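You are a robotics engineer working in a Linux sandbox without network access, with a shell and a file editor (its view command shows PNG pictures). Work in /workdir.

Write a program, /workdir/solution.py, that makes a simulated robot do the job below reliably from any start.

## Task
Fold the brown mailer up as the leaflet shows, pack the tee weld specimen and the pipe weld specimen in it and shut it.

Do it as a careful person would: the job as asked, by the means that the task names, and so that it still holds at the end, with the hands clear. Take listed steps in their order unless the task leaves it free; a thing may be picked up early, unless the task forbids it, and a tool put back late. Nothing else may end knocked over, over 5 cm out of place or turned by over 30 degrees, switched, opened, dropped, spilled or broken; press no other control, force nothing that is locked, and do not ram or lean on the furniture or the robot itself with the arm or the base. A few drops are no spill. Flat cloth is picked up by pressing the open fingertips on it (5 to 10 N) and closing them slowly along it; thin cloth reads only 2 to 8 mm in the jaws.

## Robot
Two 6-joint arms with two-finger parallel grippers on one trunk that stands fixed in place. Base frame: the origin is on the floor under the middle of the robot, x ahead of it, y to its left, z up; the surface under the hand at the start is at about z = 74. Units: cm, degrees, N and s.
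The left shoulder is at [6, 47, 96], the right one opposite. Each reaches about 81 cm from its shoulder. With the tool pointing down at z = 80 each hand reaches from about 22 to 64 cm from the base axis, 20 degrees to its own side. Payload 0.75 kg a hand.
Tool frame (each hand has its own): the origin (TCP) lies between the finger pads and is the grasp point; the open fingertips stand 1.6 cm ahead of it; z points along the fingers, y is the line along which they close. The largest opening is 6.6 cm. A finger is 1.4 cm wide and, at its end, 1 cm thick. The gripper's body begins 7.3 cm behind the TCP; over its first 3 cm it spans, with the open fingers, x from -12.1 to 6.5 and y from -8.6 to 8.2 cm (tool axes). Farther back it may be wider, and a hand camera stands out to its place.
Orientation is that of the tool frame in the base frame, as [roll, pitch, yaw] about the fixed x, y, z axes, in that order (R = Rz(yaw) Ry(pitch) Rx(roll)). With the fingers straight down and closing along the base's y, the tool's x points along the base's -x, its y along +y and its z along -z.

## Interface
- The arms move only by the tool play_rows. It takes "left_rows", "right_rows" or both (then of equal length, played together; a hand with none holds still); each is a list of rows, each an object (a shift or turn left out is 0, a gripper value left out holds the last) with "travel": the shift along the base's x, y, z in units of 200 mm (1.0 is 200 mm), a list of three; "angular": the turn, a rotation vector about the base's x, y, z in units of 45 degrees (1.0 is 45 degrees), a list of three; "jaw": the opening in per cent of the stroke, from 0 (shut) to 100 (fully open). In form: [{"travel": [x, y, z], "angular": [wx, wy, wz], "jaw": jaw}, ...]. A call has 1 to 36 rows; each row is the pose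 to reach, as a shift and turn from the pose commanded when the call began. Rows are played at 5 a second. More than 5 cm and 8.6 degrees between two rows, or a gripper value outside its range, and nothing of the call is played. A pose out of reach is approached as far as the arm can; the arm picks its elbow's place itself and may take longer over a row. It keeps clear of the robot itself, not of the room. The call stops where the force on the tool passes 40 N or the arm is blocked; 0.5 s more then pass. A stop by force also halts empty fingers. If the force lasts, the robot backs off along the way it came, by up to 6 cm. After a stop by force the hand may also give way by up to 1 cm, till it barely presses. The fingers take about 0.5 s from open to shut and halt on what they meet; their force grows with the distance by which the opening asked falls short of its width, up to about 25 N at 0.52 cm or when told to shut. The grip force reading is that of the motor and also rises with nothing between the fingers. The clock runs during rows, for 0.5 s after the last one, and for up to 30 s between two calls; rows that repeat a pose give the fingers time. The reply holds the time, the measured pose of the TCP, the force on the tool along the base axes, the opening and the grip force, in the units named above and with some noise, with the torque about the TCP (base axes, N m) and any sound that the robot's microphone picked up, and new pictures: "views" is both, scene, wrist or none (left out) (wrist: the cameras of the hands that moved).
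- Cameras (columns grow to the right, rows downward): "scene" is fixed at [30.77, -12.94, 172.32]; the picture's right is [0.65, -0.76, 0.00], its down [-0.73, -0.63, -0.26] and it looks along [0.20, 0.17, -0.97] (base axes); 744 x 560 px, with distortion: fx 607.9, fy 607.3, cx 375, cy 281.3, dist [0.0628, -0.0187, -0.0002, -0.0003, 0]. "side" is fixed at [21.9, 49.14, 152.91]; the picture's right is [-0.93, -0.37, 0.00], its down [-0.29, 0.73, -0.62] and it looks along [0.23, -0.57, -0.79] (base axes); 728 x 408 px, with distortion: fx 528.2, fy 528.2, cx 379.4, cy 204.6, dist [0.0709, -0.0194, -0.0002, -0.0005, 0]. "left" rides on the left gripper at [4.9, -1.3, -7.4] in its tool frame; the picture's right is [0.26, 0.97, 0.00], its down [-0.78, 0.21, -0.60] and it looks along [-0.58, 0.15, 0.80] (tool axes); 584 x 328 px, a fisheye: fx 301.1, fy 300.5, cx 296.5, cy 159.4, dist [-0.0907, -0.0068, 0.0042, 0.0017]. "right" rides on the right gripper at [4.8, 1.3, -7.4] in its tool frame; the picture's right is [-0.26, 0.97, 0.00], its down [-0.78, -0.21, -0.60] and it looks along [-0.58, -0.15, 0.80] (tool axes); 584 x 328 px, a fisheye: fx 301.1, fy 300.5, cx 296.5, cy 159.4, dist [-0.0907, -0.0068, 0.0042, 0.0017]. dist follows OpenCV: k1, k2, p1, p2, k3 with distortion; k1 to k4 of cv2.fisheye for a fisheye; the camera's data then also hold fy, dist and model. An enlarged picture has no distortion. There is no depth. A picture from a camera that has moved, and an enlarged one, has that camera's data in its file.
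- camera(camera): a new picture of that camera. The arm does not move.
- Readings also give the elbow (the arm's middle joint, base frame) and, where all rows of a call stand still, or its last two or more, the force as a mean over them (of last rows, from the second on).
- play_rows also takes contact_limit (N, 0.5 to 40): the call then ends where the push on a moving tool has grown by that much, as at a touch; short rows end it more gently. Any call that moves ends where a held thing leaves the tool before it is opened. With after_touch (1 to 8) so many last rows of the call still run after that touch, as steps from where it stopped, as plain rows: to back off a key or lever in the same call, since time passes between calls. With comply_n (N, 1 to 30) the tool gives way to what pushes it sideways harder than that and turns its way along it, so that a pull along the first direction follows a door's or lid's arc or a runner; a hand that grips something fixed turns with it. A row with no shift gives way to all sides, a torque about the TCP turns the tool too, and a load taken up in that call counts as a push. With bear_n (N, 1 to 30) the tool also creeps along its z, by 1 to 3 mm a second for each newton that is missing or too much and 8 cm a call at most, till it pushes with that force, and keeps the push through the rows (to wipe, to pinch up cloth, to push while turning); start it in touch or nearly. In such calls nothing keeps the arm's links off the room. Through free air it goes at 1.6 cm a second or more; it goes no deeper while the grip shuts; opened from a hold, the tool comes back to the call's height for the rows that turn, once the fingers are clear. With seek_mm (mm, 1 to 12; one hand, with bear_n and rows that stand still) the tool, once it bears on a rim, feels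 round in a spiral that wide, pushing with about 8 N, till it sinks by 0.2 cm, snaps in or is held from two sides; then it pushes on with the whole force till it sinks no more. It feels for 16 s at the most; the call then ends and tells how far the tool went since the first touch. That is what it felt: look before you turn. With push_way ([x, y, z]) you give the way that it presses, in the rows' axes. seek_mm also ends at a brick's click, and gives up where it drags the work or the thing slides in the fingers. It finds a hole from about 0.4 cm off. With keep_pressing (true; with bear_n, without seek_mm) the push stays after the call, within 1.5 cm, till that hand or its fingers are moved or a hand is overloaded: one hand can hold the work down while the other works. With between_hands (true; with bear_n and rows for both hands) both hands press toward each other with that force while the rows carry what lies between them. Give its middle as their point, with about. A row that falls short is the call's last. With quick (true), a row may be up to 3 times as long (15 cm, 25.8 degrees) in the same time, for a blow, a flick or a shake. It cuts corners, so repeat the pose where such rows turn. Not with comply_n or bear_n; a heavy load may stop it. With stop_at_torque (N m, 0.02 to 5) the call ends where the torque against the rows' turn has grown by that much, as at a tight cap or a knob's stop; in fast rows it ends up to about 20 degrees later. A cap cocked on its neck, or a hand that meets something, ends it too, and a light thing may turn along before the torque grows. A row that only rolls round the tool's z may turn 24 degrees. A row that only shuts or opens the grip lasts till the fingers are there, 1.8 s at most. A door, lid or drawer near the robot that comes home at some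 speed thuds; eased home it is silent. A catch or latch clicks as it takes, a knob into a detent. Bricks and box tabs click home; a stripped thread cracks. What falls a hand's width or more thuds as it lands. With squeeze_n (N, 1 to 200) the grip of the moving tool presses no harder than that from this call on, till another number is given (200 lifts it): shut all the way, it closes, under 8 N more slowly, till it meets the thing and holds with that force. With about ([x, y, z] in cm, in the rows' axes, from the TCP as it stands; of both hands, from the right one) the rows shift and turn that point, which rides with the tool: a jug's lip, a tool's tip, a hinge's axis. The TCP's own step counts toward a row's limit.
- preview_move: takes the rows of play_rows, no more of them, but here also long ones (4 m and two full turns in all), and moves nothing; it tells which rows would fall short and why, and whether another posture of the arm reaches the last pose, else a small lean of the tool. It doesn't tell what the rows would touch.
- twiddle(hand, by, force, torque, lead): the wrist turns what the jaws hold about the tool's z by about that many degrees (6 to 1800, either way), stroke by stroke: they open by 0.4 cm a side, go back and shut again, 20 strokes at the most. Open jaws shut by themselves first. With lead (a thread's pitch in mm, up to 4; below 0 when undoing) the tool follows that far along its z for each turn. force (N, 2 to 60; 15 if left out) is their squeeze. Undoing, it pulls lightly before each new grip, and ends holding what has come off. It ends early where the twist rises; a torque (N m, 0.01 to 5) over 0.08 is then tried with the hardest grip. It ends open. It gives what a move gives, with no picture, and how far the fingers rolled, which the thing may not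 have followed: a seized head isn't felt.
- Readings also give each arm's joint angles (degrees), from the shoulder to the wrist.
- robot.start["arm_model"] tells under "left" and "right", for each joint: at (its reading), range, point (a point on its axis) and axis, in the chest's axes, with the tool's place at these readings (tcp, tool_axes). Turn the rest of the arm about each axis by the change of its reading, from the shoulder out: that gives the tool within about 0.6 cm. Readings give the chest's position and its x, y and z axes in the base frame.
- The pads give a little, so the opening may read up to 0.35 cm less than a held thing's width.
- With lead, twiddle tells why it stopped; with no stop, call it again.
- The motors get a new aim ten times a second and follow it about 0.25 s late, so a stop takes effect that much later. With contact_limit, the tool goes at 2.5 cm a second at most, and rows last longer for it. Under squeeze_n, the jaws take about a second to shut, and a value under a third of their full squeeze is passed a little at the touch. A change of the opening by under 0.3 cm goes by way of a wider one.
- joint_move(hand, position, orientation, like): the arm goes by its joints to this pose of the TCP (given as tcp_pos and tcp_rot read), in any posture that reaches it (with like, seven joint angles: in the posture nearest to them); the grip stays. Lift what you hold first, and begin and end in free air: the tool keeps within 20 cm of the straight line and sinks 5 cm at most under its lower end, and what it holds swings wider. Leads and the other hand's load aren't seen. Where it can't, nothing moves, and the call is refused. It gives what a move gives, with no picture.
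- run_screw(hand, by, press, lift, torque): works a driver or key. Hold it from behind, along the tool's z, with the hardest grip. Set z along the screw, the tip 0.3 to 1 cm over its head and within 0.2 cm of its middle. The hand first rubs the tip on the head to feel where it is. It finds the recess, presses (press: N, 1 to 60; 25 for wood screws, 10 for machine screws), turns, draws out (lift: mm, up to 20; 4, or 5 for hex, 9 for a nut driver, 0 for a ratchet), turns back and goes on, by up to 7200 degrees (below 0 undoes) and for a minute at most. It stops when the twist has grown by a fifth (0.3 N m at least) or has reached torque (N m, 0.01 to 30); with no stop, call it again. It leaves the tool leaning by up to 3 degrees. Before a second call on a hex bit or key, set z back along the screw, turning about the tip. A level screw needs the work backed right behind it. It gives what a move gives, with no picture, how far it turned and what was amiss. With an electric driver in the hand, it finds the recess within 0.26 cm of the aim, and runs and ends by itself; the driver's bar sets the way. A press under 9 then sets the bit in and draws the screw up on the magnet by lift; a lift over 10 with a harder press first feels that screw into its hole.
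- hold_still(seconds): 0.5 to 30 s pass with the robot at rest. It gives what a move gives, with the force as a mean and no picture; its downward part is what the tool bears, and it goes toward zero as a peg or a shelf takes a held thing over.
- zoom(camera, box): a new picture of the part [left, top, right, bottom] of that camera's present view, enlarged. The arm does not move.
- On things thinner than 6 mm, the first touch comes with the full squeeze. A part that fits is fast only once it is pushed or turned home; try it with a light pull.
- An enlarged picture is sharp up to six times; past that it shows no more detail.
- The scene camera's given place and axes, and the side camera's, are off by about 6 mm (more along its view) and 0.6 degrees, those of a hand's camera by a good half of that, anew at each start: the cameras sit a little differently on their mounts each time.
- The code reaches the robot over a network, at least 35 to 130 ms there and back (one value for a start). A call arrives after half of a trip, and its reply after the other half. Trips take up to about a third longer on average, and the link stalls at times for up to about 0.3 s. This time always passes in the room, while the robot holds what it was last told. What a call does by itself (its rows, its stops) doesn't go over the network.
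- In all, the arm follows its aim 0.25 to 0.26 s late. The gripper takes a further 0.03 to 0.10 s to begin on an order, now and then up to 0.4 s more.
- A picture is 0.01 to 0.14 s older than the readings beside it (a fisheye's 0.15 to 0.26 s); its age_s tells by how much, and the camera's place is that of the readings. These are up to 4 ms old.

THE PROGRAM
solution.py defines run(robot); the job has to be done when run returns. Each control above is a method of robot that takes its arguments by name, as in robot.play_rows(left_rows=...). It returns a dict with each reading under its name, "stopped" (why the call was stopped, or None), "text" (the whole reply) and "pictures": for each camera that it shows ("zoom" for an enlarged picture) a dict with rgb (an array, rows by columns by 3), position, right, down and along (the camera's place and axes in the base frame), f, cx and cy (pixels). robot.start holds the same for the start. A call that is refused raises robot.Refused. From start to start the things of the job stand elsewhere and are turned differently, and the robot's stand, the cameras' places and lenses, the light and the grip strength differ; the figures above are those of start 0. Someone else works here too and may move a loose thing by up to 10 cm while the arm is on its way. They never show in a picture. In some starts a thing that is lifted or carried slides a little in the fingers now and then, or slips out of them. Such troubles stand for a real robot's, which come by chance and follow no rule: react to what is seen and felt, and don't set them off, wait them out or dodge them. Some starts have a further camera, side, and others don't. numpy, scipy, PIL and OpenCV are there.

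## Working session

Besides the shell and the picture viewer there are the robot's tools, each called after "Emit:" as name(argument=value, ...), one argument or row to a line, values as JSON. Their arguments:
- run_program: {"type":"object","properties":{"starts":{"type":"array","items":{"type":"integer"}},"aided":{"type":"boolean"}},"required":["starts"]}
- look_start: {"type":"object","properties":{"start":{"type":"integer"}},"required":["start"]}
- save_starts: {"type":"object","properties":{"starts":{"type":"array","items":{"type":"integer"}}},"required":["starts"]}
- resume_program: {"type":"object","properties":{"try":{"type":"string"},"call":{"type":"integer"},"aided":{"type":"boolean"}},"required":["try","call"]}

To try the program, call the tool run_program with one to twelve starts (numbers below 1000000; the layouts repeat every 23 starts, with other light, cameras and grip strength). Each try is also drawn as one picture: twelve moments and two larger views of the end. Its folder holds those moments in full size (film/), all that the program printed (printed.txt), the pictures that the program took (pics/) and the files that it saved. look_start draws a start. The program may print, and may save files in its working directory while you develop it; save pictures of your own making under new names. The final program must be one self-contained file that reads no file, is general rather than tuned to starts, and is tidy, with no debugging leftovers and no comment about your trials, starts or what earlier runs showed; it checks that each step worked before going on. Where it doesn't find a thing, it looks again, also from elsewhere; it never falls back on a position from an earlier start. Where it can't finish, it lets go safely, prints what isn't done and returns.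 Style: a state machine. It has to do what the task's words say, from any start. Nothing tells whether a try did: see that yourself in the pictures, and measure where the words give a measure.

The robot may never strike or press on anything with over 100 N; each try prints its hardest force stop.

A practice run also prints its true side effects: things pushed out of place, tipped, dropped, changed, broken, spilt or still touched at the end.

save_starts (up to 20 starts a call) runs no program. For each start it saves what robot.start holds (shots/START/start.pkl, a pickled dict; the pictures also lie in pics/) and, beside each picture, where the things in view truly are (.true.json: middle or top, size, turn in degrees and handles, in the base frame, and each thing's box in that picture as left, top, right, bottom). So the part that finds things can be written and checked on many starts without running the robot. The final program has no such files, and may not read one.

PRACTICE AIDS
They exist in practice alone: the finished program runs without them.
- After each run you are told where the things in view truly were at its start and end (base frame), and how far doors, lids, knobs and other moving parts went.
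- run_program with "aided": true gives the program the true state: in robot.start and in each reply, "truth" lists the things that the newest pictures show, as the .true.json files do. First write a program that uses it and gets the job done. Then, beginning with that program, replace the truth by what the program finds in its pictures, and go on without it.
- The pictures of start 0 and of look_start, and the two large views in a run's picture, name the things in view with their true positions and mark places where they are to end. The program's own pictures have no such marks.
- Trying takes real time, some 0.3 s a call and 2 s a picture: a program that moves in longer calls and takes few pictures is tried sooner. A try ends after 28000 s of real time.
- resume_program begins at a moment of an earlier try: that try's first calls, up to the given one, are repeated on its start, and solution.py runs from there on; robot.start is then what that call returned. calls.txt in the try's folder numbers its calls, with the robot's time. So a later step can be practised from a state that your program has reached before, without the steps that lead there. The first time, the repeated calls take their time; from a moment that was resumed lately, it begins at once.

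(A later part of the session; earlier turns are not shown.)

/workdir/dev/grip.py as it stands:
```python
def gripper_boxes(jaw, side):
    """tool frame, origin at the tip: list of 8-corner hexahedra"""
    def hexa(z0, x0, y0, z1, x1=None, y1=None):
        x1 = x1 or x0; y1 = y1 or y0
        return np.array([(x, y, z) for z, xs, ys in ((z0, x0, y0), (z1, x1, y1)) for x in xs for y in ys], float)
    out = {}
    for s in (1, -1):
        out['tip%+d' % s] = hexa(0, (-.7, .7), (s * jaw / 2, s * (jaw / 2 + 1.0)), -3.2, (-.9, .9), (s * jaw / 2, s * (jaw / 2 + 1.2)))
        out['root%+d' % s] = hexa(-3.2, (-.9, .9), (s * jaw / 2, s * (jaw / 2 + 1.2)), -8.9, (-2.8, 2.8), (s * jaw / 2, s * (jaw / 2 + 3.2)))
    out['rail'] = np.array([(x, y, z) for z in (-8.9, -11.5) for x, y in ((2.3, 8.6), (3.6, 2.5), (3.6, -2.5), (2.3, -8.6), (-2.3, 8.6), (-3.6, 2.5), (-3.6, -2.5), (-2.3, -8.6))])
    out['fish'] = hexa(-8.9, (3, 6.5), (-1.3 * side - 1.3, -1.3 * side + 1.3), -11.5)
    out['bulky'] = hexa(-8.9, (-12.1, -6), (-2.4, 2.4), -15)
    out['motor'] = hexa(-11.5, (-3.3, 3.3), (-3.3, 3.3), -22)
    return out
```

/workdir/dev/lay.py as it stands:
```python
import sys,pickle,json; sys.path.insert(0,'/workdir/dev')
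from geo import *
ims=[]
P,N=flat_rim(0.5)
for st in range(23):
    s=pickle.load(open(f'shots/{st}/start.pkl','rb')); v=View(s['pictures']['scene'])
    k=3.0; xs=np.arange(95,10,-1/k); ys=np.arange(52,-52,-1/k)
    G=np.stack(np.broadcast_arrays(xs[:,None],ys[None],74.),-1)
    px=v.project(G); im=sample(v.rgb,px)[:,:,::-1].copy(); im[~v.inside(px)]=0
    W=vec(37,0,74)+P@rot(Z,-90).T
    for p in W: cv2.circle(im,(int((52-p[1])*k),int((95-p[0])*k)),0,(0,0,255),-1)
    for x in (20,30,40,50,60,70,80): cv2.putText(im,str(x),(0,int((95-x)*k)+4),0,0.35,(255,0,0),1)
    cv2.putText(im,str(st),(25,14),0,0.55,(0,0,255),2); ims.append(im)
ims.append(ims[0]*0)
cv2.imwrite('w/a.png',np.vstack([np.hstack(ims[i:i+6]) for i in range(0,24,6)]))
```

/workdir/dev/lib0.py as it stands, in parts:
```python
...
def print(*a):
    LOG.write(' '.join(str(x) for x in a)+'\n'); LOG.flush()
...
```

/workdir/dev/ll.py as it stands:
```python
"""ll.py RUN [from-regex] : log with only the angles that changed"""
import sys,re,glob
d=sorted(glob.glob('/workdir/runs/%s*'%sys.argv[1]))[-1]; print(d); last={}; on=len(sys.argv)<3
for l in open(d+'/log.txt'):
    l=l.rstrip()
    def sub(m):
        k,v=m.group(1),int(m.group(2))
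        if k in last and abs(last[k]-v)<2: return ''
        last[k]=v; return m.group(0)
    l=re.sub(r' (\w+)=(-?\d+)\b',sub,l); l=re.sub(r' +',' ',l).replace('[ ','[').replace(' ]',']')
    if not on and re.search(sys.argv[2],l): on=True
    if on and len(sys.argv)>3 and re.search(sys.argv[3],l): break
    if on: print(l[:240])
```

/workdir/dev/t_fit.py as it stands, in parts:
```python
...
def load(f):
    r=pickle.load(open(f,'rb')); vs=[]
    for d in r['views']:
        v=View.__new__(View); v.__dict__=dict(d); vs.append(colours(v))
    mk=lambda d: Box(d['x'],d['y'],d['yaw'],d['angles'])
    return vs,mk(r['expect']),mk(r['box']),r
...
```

```bash
cd /workdir; ls runs/*/look*.pkl | awk -F/ '{print $2, $3}' | tr '\n' ';' ; echo; time python3 dev/t_fit.py '04*/look*' '05[0-4]*/look*'
```

```text
017_start14 look077.pkl;017_start14 look100.pkl;017_start14 look123.pkl;018_start14 look120.pkl;018_start14 look139.pkl;019_start14 look119.pkl;019_start14 look137.pkl;020_start14 look139.pkl;021_start14 look131.pkl;021_start14 look163.pkl;022_start14 look163.pkl;023_start14 look165.pkl;025_start14 look159.pkl;026_start14 look150.pkl;029_start14 look155.pkl;032_start14 look103.pkl;032_start14 look126.pkl;032_start14 look145.pkl;033_start14 look190.pkl;034_start14 look174.pkl;034_start14 look198.pkl;034_start14 look224.pkl;034_start14 look248.pkl;035_start14 look224.pkl;036_start14 look254.pkl;037_start14 look260.pkl;040_start14 look202.pkl;040_start14 look230.pkl;041_start14 look257.pkl;041_start14 look285.pkl;041_start14 look325.pkl;041_start14 look349.pkl;041_start14 look373.pkl;042_start14 look249.pkl;042_start14 look279.pkl;042_start14 look303.pkl;042_start14 look335.pkl;042_start14 look359.pkl;042_start14 look382.pkl;043_start14 look279.pkl;043_start14 look303.pkl;043_start14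 look337.pkl;043_start14 look361.pkl;043_start14 look383.pkl;043_start14 look410.pkl;044_start14 look282.pkl;044_start14 look309.pkl;044_start14 look345.pkl;044_start14 look366.pkl;044_start14 look390.pkl;044_start14 look419.pkl;045_start14 look390.pkl;045_start14 look408.pkl;046_start14 look436.pkl;047_start14 look439.pkl;048_start14 look442.pkl;049_start14 look390.pkl;050_start14 look410.pkl;051_start14 look437.pkl;052_start14 look439.pkl;053_start14 look438.pkl;053_start14 look444.pkl;054_start14 look443.pkl;054_start14 look449.pkl;055_start0 look079.pkl;055_start0 look106.pkl;055_start0 look128.pkl;055_start0 look146.pkl;055_start0 look176.pkl;055_start0 look207.pkl;055_start0 look238.pkl;055_start0 look257.pkl;055_start0 look289.pkl;055_start0 look317.pkl;055_start19 look079.pkl;055_start19 look106.pkl;055_start22 look079.pkl;
reg 14 [ 0.21 -0.05 -0.26] 0.99
040 14 202 2.1 0.2 q0.66 -0.06 -0.01  0.2     | coarse -0.20  0.00  0.0 front+15 | exp -0.20  0.00  0.0 back+9
040 14 230 2.0 0.2 q0.64  0.01 -0.01 -0.1 lid-3 tuck+17 fearR-6 wingR+7 topR+4 wingL+9    | coarse -0.10  0.10 -1.0 front+13 tuck+18 fearR-9 wingL+12 | exp -0.10  0.10  1.0 
041 14 257 2.9 0.2 q0.61 -0.06  0.03 -0.2 front+7 bearL+5 topL-26 innerL+24    | coarse -0.10 -0.20  0.0 front+13 tuck-8 topL-25 innerL+26 | exp -0.10 -0.20  0.0 outerL+39 topL+41 innerL+26
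041 14 285 3.0 0.2 q0.67  0.03  0.09  0.2 fearR+9 bearR+7 outerR+5 topR-51 innerR+50    | coarse -0.40 -0.18  1.0 front+13 fearR+9 outerR+8 topR-53 innerR+49 | exp -1.40 -0.18  1.0 outerR+38 topR+33 innerR+45
041 14 325 2.2 0.2 q0.65  0.04  0.06  0.2     | coarse  0.00  0.00  0.0  | exp  0.00  0.00  0.0 outerL+9
041 14 349 3.0 0.2 q0.62 -0.02 -0.00 -0.7 tuck-3 topR+10 innerR-13    | coarse -0.20 -0.19 -1.0 front+12 topR+8 innerR-14 | exp -1.20 -0.19 -1.0 wingR+12 topR-14 innerR-8
041 14 373 2.0 0.3 q0.62  0.02 -0.06 -0.5 lid-9 fearR-6 fearL+3    | coarse  0.90 -0.40  0.6 front-8 lid-12 | exp  0.20  0.30  1.0 
042 14 249 1.8 0.2 q0.67 -0.02  0.07 -0.4 outerL+3 topL-14 innerL+9    | coarse -0.10 -0.10  0.0 front+13 tuck-12 wingL-10 topL-18 | exp -0.10 -0.10  0.0 
042 14 279 3.0 0.6 q0.64  0.02 -0.02 -0.3 tuck-3 outerR+3 topR-33 innerR+31    | coarse  0.00  0.10  0.0 tuck-16 wingR-8 topR-32 innerR+32 wingL-8 | exp  0.00  0.10  0.0 outerR+39 topR+38 innerR+32
042 14 303 1.9 0.2 q0.63 -0.07  0.07 -0.2 topL+4 innerL-5    | coarse  0.00  0.00  0.0 front+9 innerL-8 | exp -0.30  0.00  0.0 
042 14 335 1.9 0.3 q0.62 -0.06  0.03 -0.2 topL+7    | coarse  0.00  0.00  0.0 topL+8 | exp  0.00  0.00  0.0 
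042 14 359 2.2 0.2 q0.65 -0.04 -0.04 -0.5 tuck-3 wingR+6 innerR-4    | coarse  0.20 -0.19 -1.0 tuck-10 | exp -0.50 -0.19 -1.0 
042 14 382 2.2 0.2 q0.65 -0.06  0.03  0.2     | coarse  0.30  0.10 -1.0  | exp -0.40  0.10  1.0 
043 14 279 3.1 0.2 q0.64 -0.02 -0.01 -0.6 outerR+5 topR-48 innerR+45    | coarse  0.10 -0.10  0.0 tuck-12 topR-46 innerR+47 | exp  0.10  0.20  0.0 outerR+39 topR+35 innerR+47
043 14 303 1.8 0.2 q0.64 -0.09  0.05  0.3 topL+7 innerL-8    | coarse -0.20  0.00  1.0 front+11 innerL-12 | exp -0.20  0.00  1.0 
043 14 337 1.8 0.3 q0.66 -0.09  0.00 -0.0     | coarse -0.00 -0.10  0.0  | exp -0.00 -0.10  0.0 
043 14 361 2.8 0.2 q0.62 -0.04 -0.06  0.2 front-3 lid-3 tuck-4 fearR+6 topR+6 innerR-6    | coarse  1.20 -0.20  0.0 front-12 tuck-13 wingR+8 | exp  0.20 -0.20  0.0 wingR+42 topR-8
043 14 383 2.4 0.2 q0.64 -0.12  0.07 -0.0 tuck-5 topL-4    | coarse  0.30  0.01 -1.0 tuck-12 | exp -0.70  0.01  1.0 wingR+8
043 14 410 3.9 0.2 q0.34  0.05  0.29 -0.7 back+13 lid+78 tuck+16 wingR-33 outerR-4 topR+6 innerR-5 bearL-6    | coarse  0.77  0.69 -4.2 back+16 lid+74 tuck+14 wingR-33 outerL+8 | exp 10.37 -3.01 -5.0 lid+69 tuck+94 wingR+18
044 14 282 2.2 0.3 q0.67 -0.06  0.04 -0.3 topR-4 innerR-4 topL+7 innerL-7    | coarse  0.70 -0.20  2.0 front-9 wingR+12 innerL-8 | exp -0.30 -0.20  0.0 
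044 14 309 1.8 0.3 q0.62 -0.09  0.07 -0.0 front+7 topR-4    | coarse -0.20  0.00  0.0 front+15 | exp -0.20  0.00  0.0 
044 14 345 1.7 0.2 q0.65 -0.14  0.03 -0.3 topR-4    | coarse -0.00 -0.10  0.0 front+10 | exp -0.00 -0.10  0.0 
044 14 366 2.1 0.2 q0.64 -0.12  0.01 -0.4 tuck-5 wingR+3    | coarse -0.00 -0.19 -1.0 tuck-16 | exp -0.50 -0.19 -1.0 
044 14 390 2.1 0.2 q0.64 -0.16  0.04 -0.3 tuck-5 wingR+5 topR+6 topL+4 innerL-4    | coarse -0.10  0.01  0.0 tuck-12 | exp -0.60  0.01  2.0 
044 14 419 3.5 0.1 q0.53  0.09  0.16 -0.3 bearL-6 outerL+10 innerL+9    | coarse  0.47 -0.08 -1.2 front-8 outerL+10 innerL+8 | exp  7.57 -3.08 -10.0 lid+47 tuck+94
045 14 390 2.2 0.2 q0.60 -0.12  0.03 -0.2 tuck-3 topR+5 topL+3 innerL+6    | coarse  0.50 -0.09 -0.2 topR+8 | exp -0.50  0.21  1.0 
045 14 408 2.0 0.2 q0.62 -0.05  0.04 -0.6 front+7 innerR+9 bearL+4 wingL+4 topL+7    | coarse  0.00  0.00  0.0 front+12 innerR+8 topL+8 | exp -0.30  0.00  0.0 
046 14 436 3.2 0.2 q0.57  0.11  0.03 -0.1 wingR+5 outerR+10 topR+8 topL+8    | coarse -0.00  0.19  0.2 outerR+8 topR+8 topL+8 | exp  0.50 -0.11 -1.0 lid+38 tuck+94
047 14 439 3.2 0.2 q0.59  0.09  0.07 -0.5 lid-3 tuck+27 fearR+6 fearL+10 topL+7    | coarse -0.40 -0.07 -0.8 lid-9 tuck+32 fearL+10 topL+8 | exp -2.40  0.43 -14.0 lid+40 tuck+79
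048 14 442 2.7 0.1 q0.66  0.17  0.18 -0.2 tuck+3 topR+3 innerL+9    | coarse  0.19 -0.07 -1.0 innerL+8 | exp  6.19 -0.57 -11.0 lid+38 tuck+74
049 14 390 2.0 0.2 q0.62 -0.14  0.06 -0.2 tuck-3 topR+9 fearL-7 bearL+10 topL-5 innerL+14    | coarse  0.50  0.21  0.2 topR+12 bearL+10 innerL+13 | exp -0.50  0.21  1.0 
050 14 410 1.8 0.2 q0.65 -0.21  0.06  0.3 innerR+9 fearL-4 wingL+4 topL+8    | coarse  0.00  0.21  0.0 front+9 innerR+8 topL+12 | exp -0.50  0.21  0.0 
051 14 437 2.4 0.2 q0.60  0.07 -0.01 -0.1 tuck+3 wingR-6 outerR+7 innerR+9 bearL+4 wingL-9 topL+8    | coarse -0.08 -0.36 -2.0 back+11 lid-18 tuck+15 wingR-8 innerR+10 wingL-12 topL+8 | exp -4.08  1.64  2.0 lid+64 tuck+32
052 14 439 2.1 0.2 q0.75  0.13  0.06 -0.1 tuck+7 bearL+7 topL+8    | coarse -0.10  0.21  0.0 topL+8 | exp -1.10 -0.29 -8.0 
053 14 438 3.0 0.2 q0.53  0.01  0.08 -0.6 wingR-5 outerR+7 topR+10 bearL-4 topL-4 innerL+12    | coarse  0.18  0.36  0.0 tuck-15 topR+12 innerL+12 | exp  3.98 -1.64 -6.0 lid+31 tuck+16
053 14 444 1.6 0.2 q0.57  0.08  0.10 -0.6 bearR-4 wingR-5 topR+4 innerR+4 topL+8    | coarse  0.00  0.00  0.0 topL+8 | exp  0.00  0.00  0.0 
054 14 443 1.6 0.2 q0.60 -0.03  0.06 -0.3 lid-5 innerR+8 topL+9    | coarse -0.10  0.10  0.0 topL+9 | exp -0.10 -0.40  0.0 
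054 14 449 1.6 0.1 q0.63 -0.05  0.07 -0.3 lid-5 wingR-6 topL+12 innerL-4    | coarse  0.00  0.00  0.0 topL+12 | exp  0.00  0.00  0.0 
real	1m42.051s
user	1m46.602s
sys	0m0.458s
```

```bash
cd /workdir; python3 dev/lay.py; python3 - <<'E'
import json
for t in json.load(open('shots/14/pics/000_scene.true.json'))['things']:
    if 'mailer' not in t['name'] or t['name']=='brown mailer': print(t)
E
```

```text
{'name': 'brown mailer', 'centre': [36.5, -0.2, 74.1], 'size': [18.6, 10.3, 0.3], 'yaw': -88.0, 'tilt': 0, 'foot_top_z': [74.0, 74.3], 'box': [296, 290, 413, 393]}
{'name': 'tee weld specimen', 'centre': [54.1, -17.2, 74.8], 'size': [5.0, 4.2, 1.6], 'yaw': -37.0, 'tilt': 0, 'foot_top_z': [74.0, 75.6], 'box': [474, 302, 503, 329]}
{'name': 'pipe weld specimen', 'centre': [53.1, 17.1, 74.8], 'size': [4.2, 4.2, 1.6], 'yaw': 166.0, 'tilt': 0, 'foot_top_z': [74.0, 75.6], 'box': [317, 205, 341, 229]}
```

View /workdir/w/a.png

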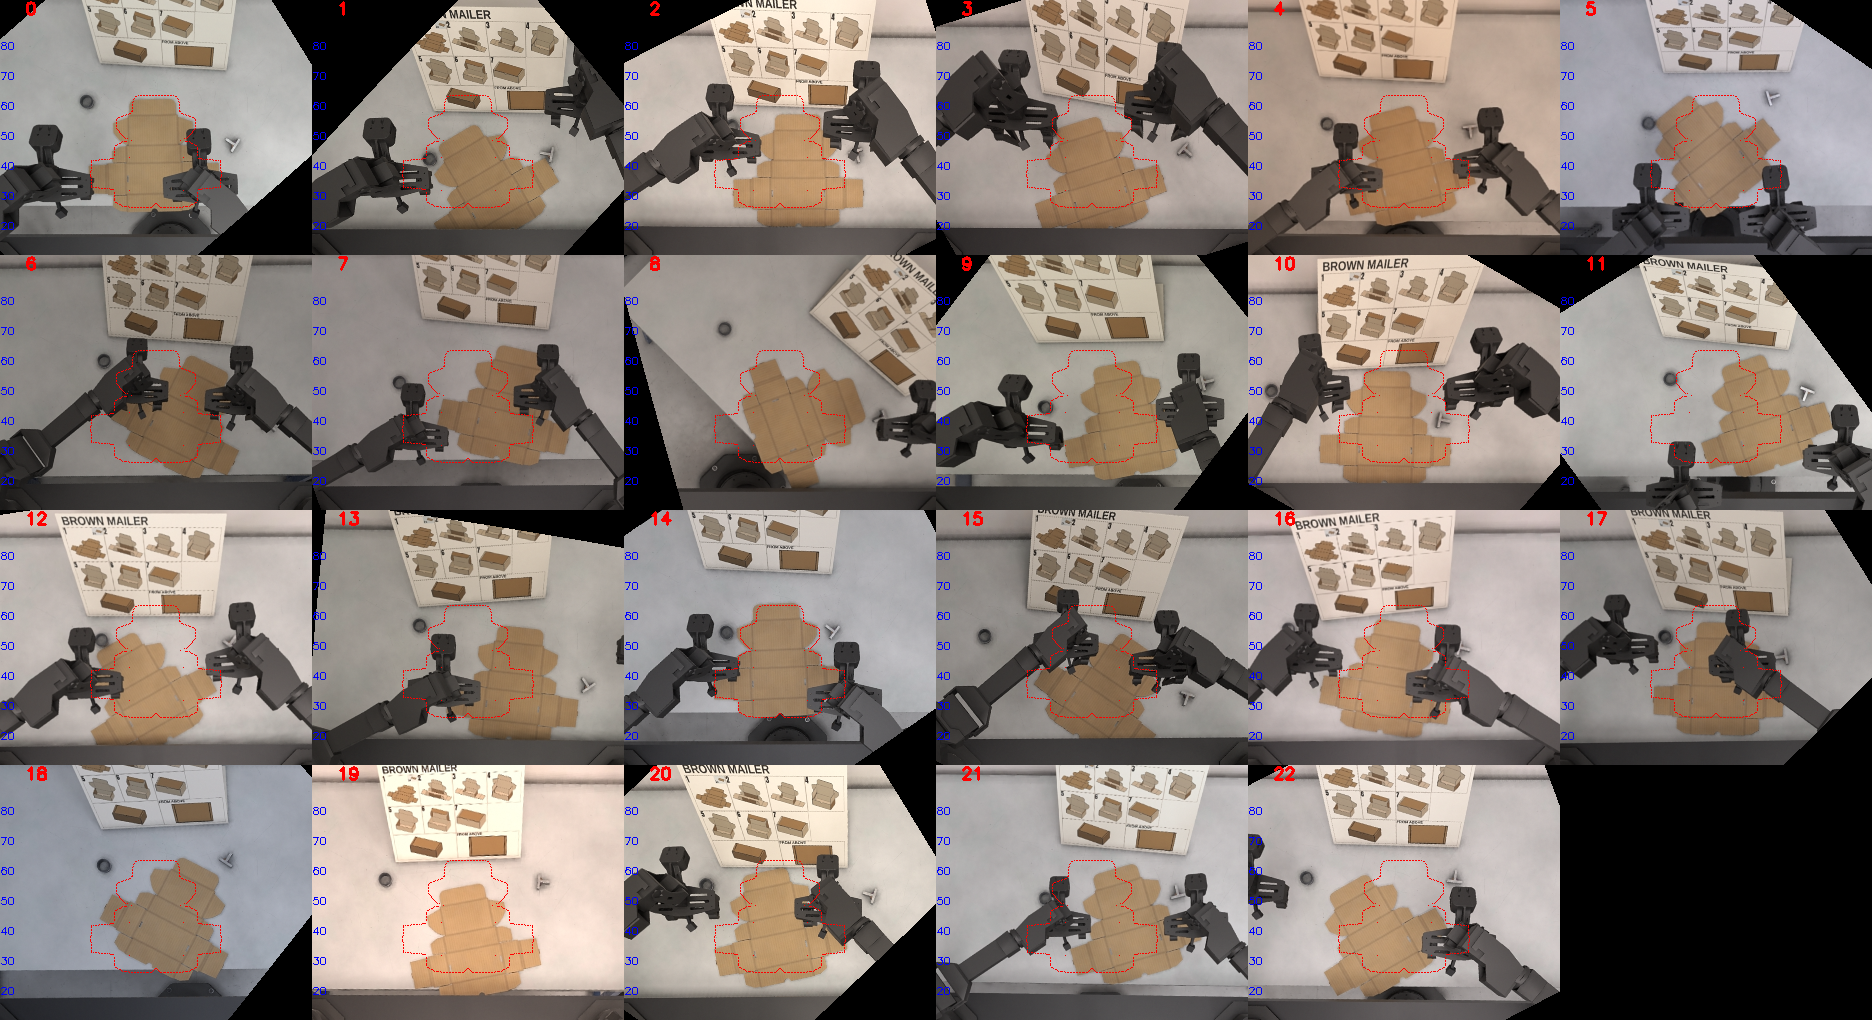

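```bash
cd /workdir; python3 dev/ll.py 055_start19 'drag pressed' | cut -c1-200; python3 dev/ll.py 055_start0 'drag pressed' 'done lift_lid' | cut -c1-200; cat dev/clear.py
```

```text
/workdir/runs/055_start19
drag pressed [(-0.18), (-0.26)] t112 #72 l[-13.96 0.08 0.12] e[0.04 0.08 0.47] F[-7 -2 17] g0.0 r[14.02 0.03 0.04] e[0.02 0.03 0.39] F[2 -3 13] g0.0 | (30.4, -4.3, 74.1, -79.0, 0)
dragged t115 #73 l[-17.49 3.28 0.14] e[0.47 -0.11 0.49] F[10 3 -1] g0.0 r[10.02 -0.97 0.07] e[0.47 0.83 0.42] F[7 -5 7] g0.0 | (30.8, -0.7, 74.1, -87.0, 0)
LOOK #79 (30.8, -0.6, 74.2, -87.0, 0)
== done square_up call 79 t 120.7
holder [(-0.28)] t131 #85 l[-6.2 16.85 0.44] e[0.06 0.4 0.37] F[0 1 4] g0.0 r[14.78 16.68 6.03] e[-0.22 -0.02 0.03] F[7 -6 2] g0.0 | (30.8, -0.6, 74.2, -87.0, 0)
peel touched -0.33 t136 #89 r[14.54 16.54 0.02] e[0.01 0.06 0.17] F[-1 1 7] g0.0 | (30.8, -0.6, 74.2, -87.0, 0)
peel pushed t137 #90 l[-6.02 16.97 0.41] e[-0.27 0.52 0.34] F[-11 -7 4] g0.0 r[13.86 17.16 0.04] e[1.21 0.46 0.19] F[17 -14 10] g0.0 | (30.9, -0.7, 74.2, -86.0, 0)
creep t139 #91 r[13.78 17.24 0.09] e[1.13 0.54 -0.26] F[-3 8 -5] g0.0 | (31.0, -0.7, 74.2, -86.0, 0)
creep t141 #92 r[13.77 17.19 0.3] e[1.12 0.49 -0.55] F[-2 7 -9] g0.0 | (31.0, -0.7, 74.2, -86.0, 0) wingR=3
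peel 21.33 t142 #93 r[13.64 17.36 1.23] e[1.33 0.66 -0.62] F[3 1 -8] g0.0 | (31.1, -0.7, 74.2, -86.0, 1) wingR=11
peel 34.67 t143 #94 r[13.27 17.49 2.44] e[1.36 0.79 -0.42] F[2 2 -9] g0.0 | (31.2, -0.7, 74.3, -85.0, 1) wingR=23
peel 48.0 t144 #95 r[12.55 17.48 3.53] e[1.02 0.78 -0.19] F[0 3 -8] g0.0 | (31.2, -0.8, 74.2, -85.0, 0) wingR=41
peel 61.33 t145 #96 r[10.86 16.92 4.28] e[-0.13 0.22 0.04] F[9 -8 2] g0.0 | (31.1, -0.8, 74.2, -85.0, 0) wingR=15
peel 74.67 t145 #97 r[10.06 16.72 4.31] e[-0.25 0.02 0.07] F[10 -9 2] g0.0 | (31.1, -0.8, 74.2, -85.0, 0)
peel 88.0 t146 #98 r[8.96 16.79 4.29] e[-0.22 0.09 0.05] F[10 -10 3] g0.0 | (31.1, -0.8, 74.2, -85.0, 0)
LOOK #106 (31.0, -0.8, 74.2, -85.0, 0)
== done lift_wing call 106 t 159.7
holder [(-0.36)] t172 #113 l[-3.13 0.62 0.57] e[-0.05 0.1 0.29] F[-9 -3 10] g0.0 r[13.91 16.92 3.95] e[0.2 -0.08 0.09] F[1 -2 3] g4.1 | (31.0, -0.9, 74.1, -85.0, 0)
!! #118 stopped in row 6 (right hand): the force on the tool passed its limit at 40 N (the readings are from after the stop); the commanded pose is now the measured one []
 {'left_ft_force': [-1.5, 1.7, 3.3], 'left_torque': [-0.13, 0.11, -0.05], 'left_gripper_force': 26.1, 'left_joint angles': [72.8, 42.0, 0.0, 94.3, -49.5, 41.0, 142.8], 'right_ft_force': [11.3, 8.1, -1
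^^^^^^^^^^^^^^^^^^^^^^^^^^^^^^^^^^^^^^^^^^^^^^^^^^^^^^^^^^^^^^^^^^^^^^^^^^^^^^^^^^^^^^^^^^^
 File "solution.py", line 417, in go
 return self.move({arm: path}, **options)
 ~~~~~~~~~^^^^^^^^^^^^^^^^^^^^^^^^
 File "solution.py", line 414, in move
 return self.follow(self.plan(paths, speed), hold, **options)
 ~~~~~~~~~~~^^^^^^^^^^^^^^^^^^^^^^^^^^^^^^^^^^^^^^^^^^
 File "solution.py", line 429, in follow
 return self.play(steps, **options)
 ~~~~~~~~~^^^^^^^^^^^^^^^^^^
 File "solution.py", line 1441, in play
 return super().play(steps, **k)
 ~~~~~~~~~~~~^^^^^^^^^^^^
 File "solution.py", line 464, in play
 raise Trouble(stopped or 'a pose was out of reach')
<run_path>.Trouble: stopped in row 6 (right hand): the force on the tool passed its limit at 40 N (the readings are from after the stop); the commanded pose is now the measured one

/workdir/runs/055_start0
drag pressed [(0.03), (-0.24)] t110 #72 l[-14.07 0.04 0.33] e[-0.07 0.04 0.68] F[-6 -4 19] g0.0 r[13.92 -0.11 0.06] e[-0.08 -0.11 0.41] F[5 -4 14] g0.0 | (35.9, 0.2, 74.1, -89.0, 0)
dragged t111 #73 l[-13.71 -0.49 0.37] e[-0.06 1.13 0.72] F[5 8 1] g0.0 r[14.21 -1.79 0.11] e[-0.13 0.52 0.46] F[-6 8 -2] g0.0 | (35.0, -0.1, 74.1, -90.0, 0)
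LOOK #79 (34.9, -0.2, 74.2, -90.0, 0)
== done square_up call 79 t 117.5
holder [(0.02)] t129 #86 l[-6.1 16.62 0.74] e[0.16 0.17 0.67] F[2 2 8] g0.0 r[14.93 16.83 5.99] e[-0.07 0.13 -0.01] F[5 -4 1] g0.0 | (35.0, -0.2, 74.2, -90.0, 0)
peel touched -0.33 t132 #89 r[14.54 16.57 0.02] e[0.01 0.1 0.17] F[1 -1 6] g0.0 | (35.0, -0.2, 74.2, -90.0, 0)
peel pushed t133 #90 l[-6.15 16.88 0.71] e[-0.4 0.44 0.64] F[-12 -12 9] g0.0 r[13.94 17.27 0.02] e[1.29 0.57 0.17] F[18 -15 9] g0.0 | (35.3, -0.3, 74.2, -90.0, 0)
creep t135 #91 r[13.95 17.32 0.04] e[1.3 0.62 -0.31] F[-6 11 -7] g0.0 | (35.3, -0.2, 74.2, -90.0, 0)
creep t137 #92 r[13.99 17.36 0.36] e[1.34 0.66 -0.49] F[-6 12 -9] g0.0 | (35.4, -0.2, 74.2, -90.0, 0) wingR=4
peel 21.33 t138 #93 r[13.81 17.52 1.49] e[1.5 0.82 -0.36] F[-3 9 -8] g0.0 | (35.5, -0.3, 74.2, -89.0, 1) wingR=14
peel 34.67 t139 #94 r[13.41 17.57 2.42] e[1.5 0.87 -0.44] F[2 3 -8] g0.0 | (35.5, -0.3, 74.2, -89.0, 0) wingR=28
peel 48.0 t140 #95 r[12.61 17.47 3.57] e[1.08 0.77 -0.15] F[2 3 -7] g0.0 | (35.4, -0.3, 74.2, -90.0, 0) wingR=45
peel 61.33 t141 #96 r[11.67 17.42 4.35] e[0.68 0.72 0.11] F[14 -11 4] g0.0 | (35.4, -0.2, 74.2, -90.0, 0) wingR=59
peel 74.67 t141 #97 r[11.3 17.61 4.49] e[0.99 0.91 0.25] F[14 -12 6] g0.0 | (35.5, -0.4, 74.2, -89.0, 0) wingR=63
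peel 88.0 t142 #98 r[10.07 17.59 4.47] e[0.89 0.89 0.23] F[12 -10 4] g0.0 | (35.5, -0.4, 74.2, -89.0, 0) wingR=80
LOOK #106 (35.5, -0.4, 74.2, -89.0, 0) wingR=45
== done lift_wing call 106 t 155.6
holder [(-0.2)] t165 #110 l[-2.94 0.76 0.73] e[0.15 0.23 0.45] F[1 0 8] g0.0 r[13.11 16.83 5.56] e[0.14 -0.17 -0.12] F[-1 0 3] g2.7 | (35.5, -0.4, 74.1, -89.0, 0)
wing gripped t173 #115 r[10.08 17.35 2.63] e[0.2 0.35 0.18] F[2 -3 -5] g0.2 | (35.6, -0.5, 74.1, -89.0, 0) back=2 lid=-2 wingR=54
lid 15 t175 #116 r[10.57 16.32 4.82] e[0.39 0.26 -0.37] F[-6 15 -10] g0.2 | (35.5, -0.5, 74.2, -89.0, 0) back=11 lid=4 wingR=47
lid 40 t178 #117 r[11.43 13.95 8.13] e[0.52 0.29 -0.31] F[3 -7 3] g0.2 | (35.4, -0.5, 74.2, -90.0, 0) back=33 lid=7 wingR=19
lid 65 t181 #118 r[11.55 11.01 10.54] e[0.55 0.39 -0.14] F[2 -8 4] g0.2 | (35.4, -0.5, 74.2, -90.0, 0) back=58 wingR=-10
lid 86 t182 #119 r[11.47 7.44 11.94] e[0.53 0.69 0.01] F[-2 11 -10] g0.2 | (35.4, -0.6, 74.1, -90.0, 0) back=77 wingR=-16
let go t195 #122 r[17.21 12.83 9.42] e[0.17 0.19 0.07] F[-2 9 -8] g2.6 | (35.5, -0.5, 74.1, -89.0, 0) back=40 wingR=6
LOOK #128 (35.5, -0.4, 74.1, -89.0, 0)
exec(open('/workdir/dev/grip.py').read())
from scipy.spatial import ConvexHull
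from functools import lru_cache
@lru_cache(None)
def hulls(jaw,side):
    o={}
    for n,B in gripper_boxes(jaw,side).items():
        H=ConvexHull(B); pts=np.concatenate([B]+[B[i]+(B[j]-B[i])*np.linspace(0,1,6)[1:-1,None] for i in range(len(B)) for j in range(i)])
        o[n]=(np.unique(H.equations.round(4),axis=0),pts,B)
    return o
PP={}
for n in NAMES:
    g=np.stack(np.meshgrid(np.arange(-22,22,.7),np.arange(-12,27,.7),[0]),-1).reshape(-1,3); PP[n]=np.r_[g[within(PANELS[n][3],g)],edge_points(PANELS[n][3],.4)[0]]
best={}; calls={}
for r in m.trace: calls.setdefault(r['call'],[]).append(r)
for c,rows in calls.items():
    if rows[0]['tag'] in('survey','calibrate') or c not in m.boxes: continue
    b0=m.boxes[c]; b1=m.boxes.get(min([k for k in m.boxes if k>c],default=c))
    for i,r in enumerate(rows):
        f=(i+1)/len(rows); b=Box(b0.x+f*(b1.x-b0.x),b0.y+f*(b1.y-b0.y),b0.yaw+f*(b1.yaw-b0.yaw),{k:b0.angles[k]+f*(b1.angles[k]-b0.angles[k]) for k in b0.angles}); pl=placements(b.angles)
        W={n:b.world(PP[n]@pl[n][0].T+pl[n][1]) for n in NAMES}; W={n:p for n,p in W.items() if p[:,2].max()>74.5}
        def rep(h,part,what,d,lim):
            k=(r['tag'],h[0],part.rstrip('+-1'),what)
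            if d<lim and (k not in best or d<best[k][0]): best[k]=(d,c,f)
        for h in HANDS:
            rep(h,'q5','',r[h][3][4],22); rep(h,'q2lim','',70-r[h][3][1],5); tip,R,jaw=r[h][:3]; sd=1 if h=='left' else -1; Hs=hulls(round(jaw,1),sd)
            for part,(E,pts,B) in Hs.items():
                w=tip+B@R.T
                if part[:3]!='tip': rep(h,part,'table',w[:,2].min()-74,1.0)
                rep(h,part,'trunk',np.maximum(w[:,0]-16,w[:,2]-83).min(),2)
                for n,P in W.items(): rep(h,part,n,(((P-tip)@R)@E[:,:3].T+E[:,3]).max(1).min(),0.0 if part[:3]=='tip' else 0.6)
                if h=='left' and np.linalg.norm(tip-r['right'][0])<32:
                    t2,R2,j2=r['right'][:3]
                    for p2,(E2,pts2,_) in hulls(round(j2,1),-1).items(): rep(h,part,'r.'+p2.rstrip('+-1'),(((t2+pts2@R2.T-tip)@R)@E[:,:3].T+E[:,3]).max(1).min(),2.0)
last=None
for k,(d,c,f) in sorted(best.items(),key=lambda t:t[1][1:]):
    if k[0]!=last: print('\n'+k[0],end=': '); last=k[0]
    print('%s.%s/%s %.1f#%d(%.1f)'%(*k[1:],d,c,f),end='; ')
print()
```

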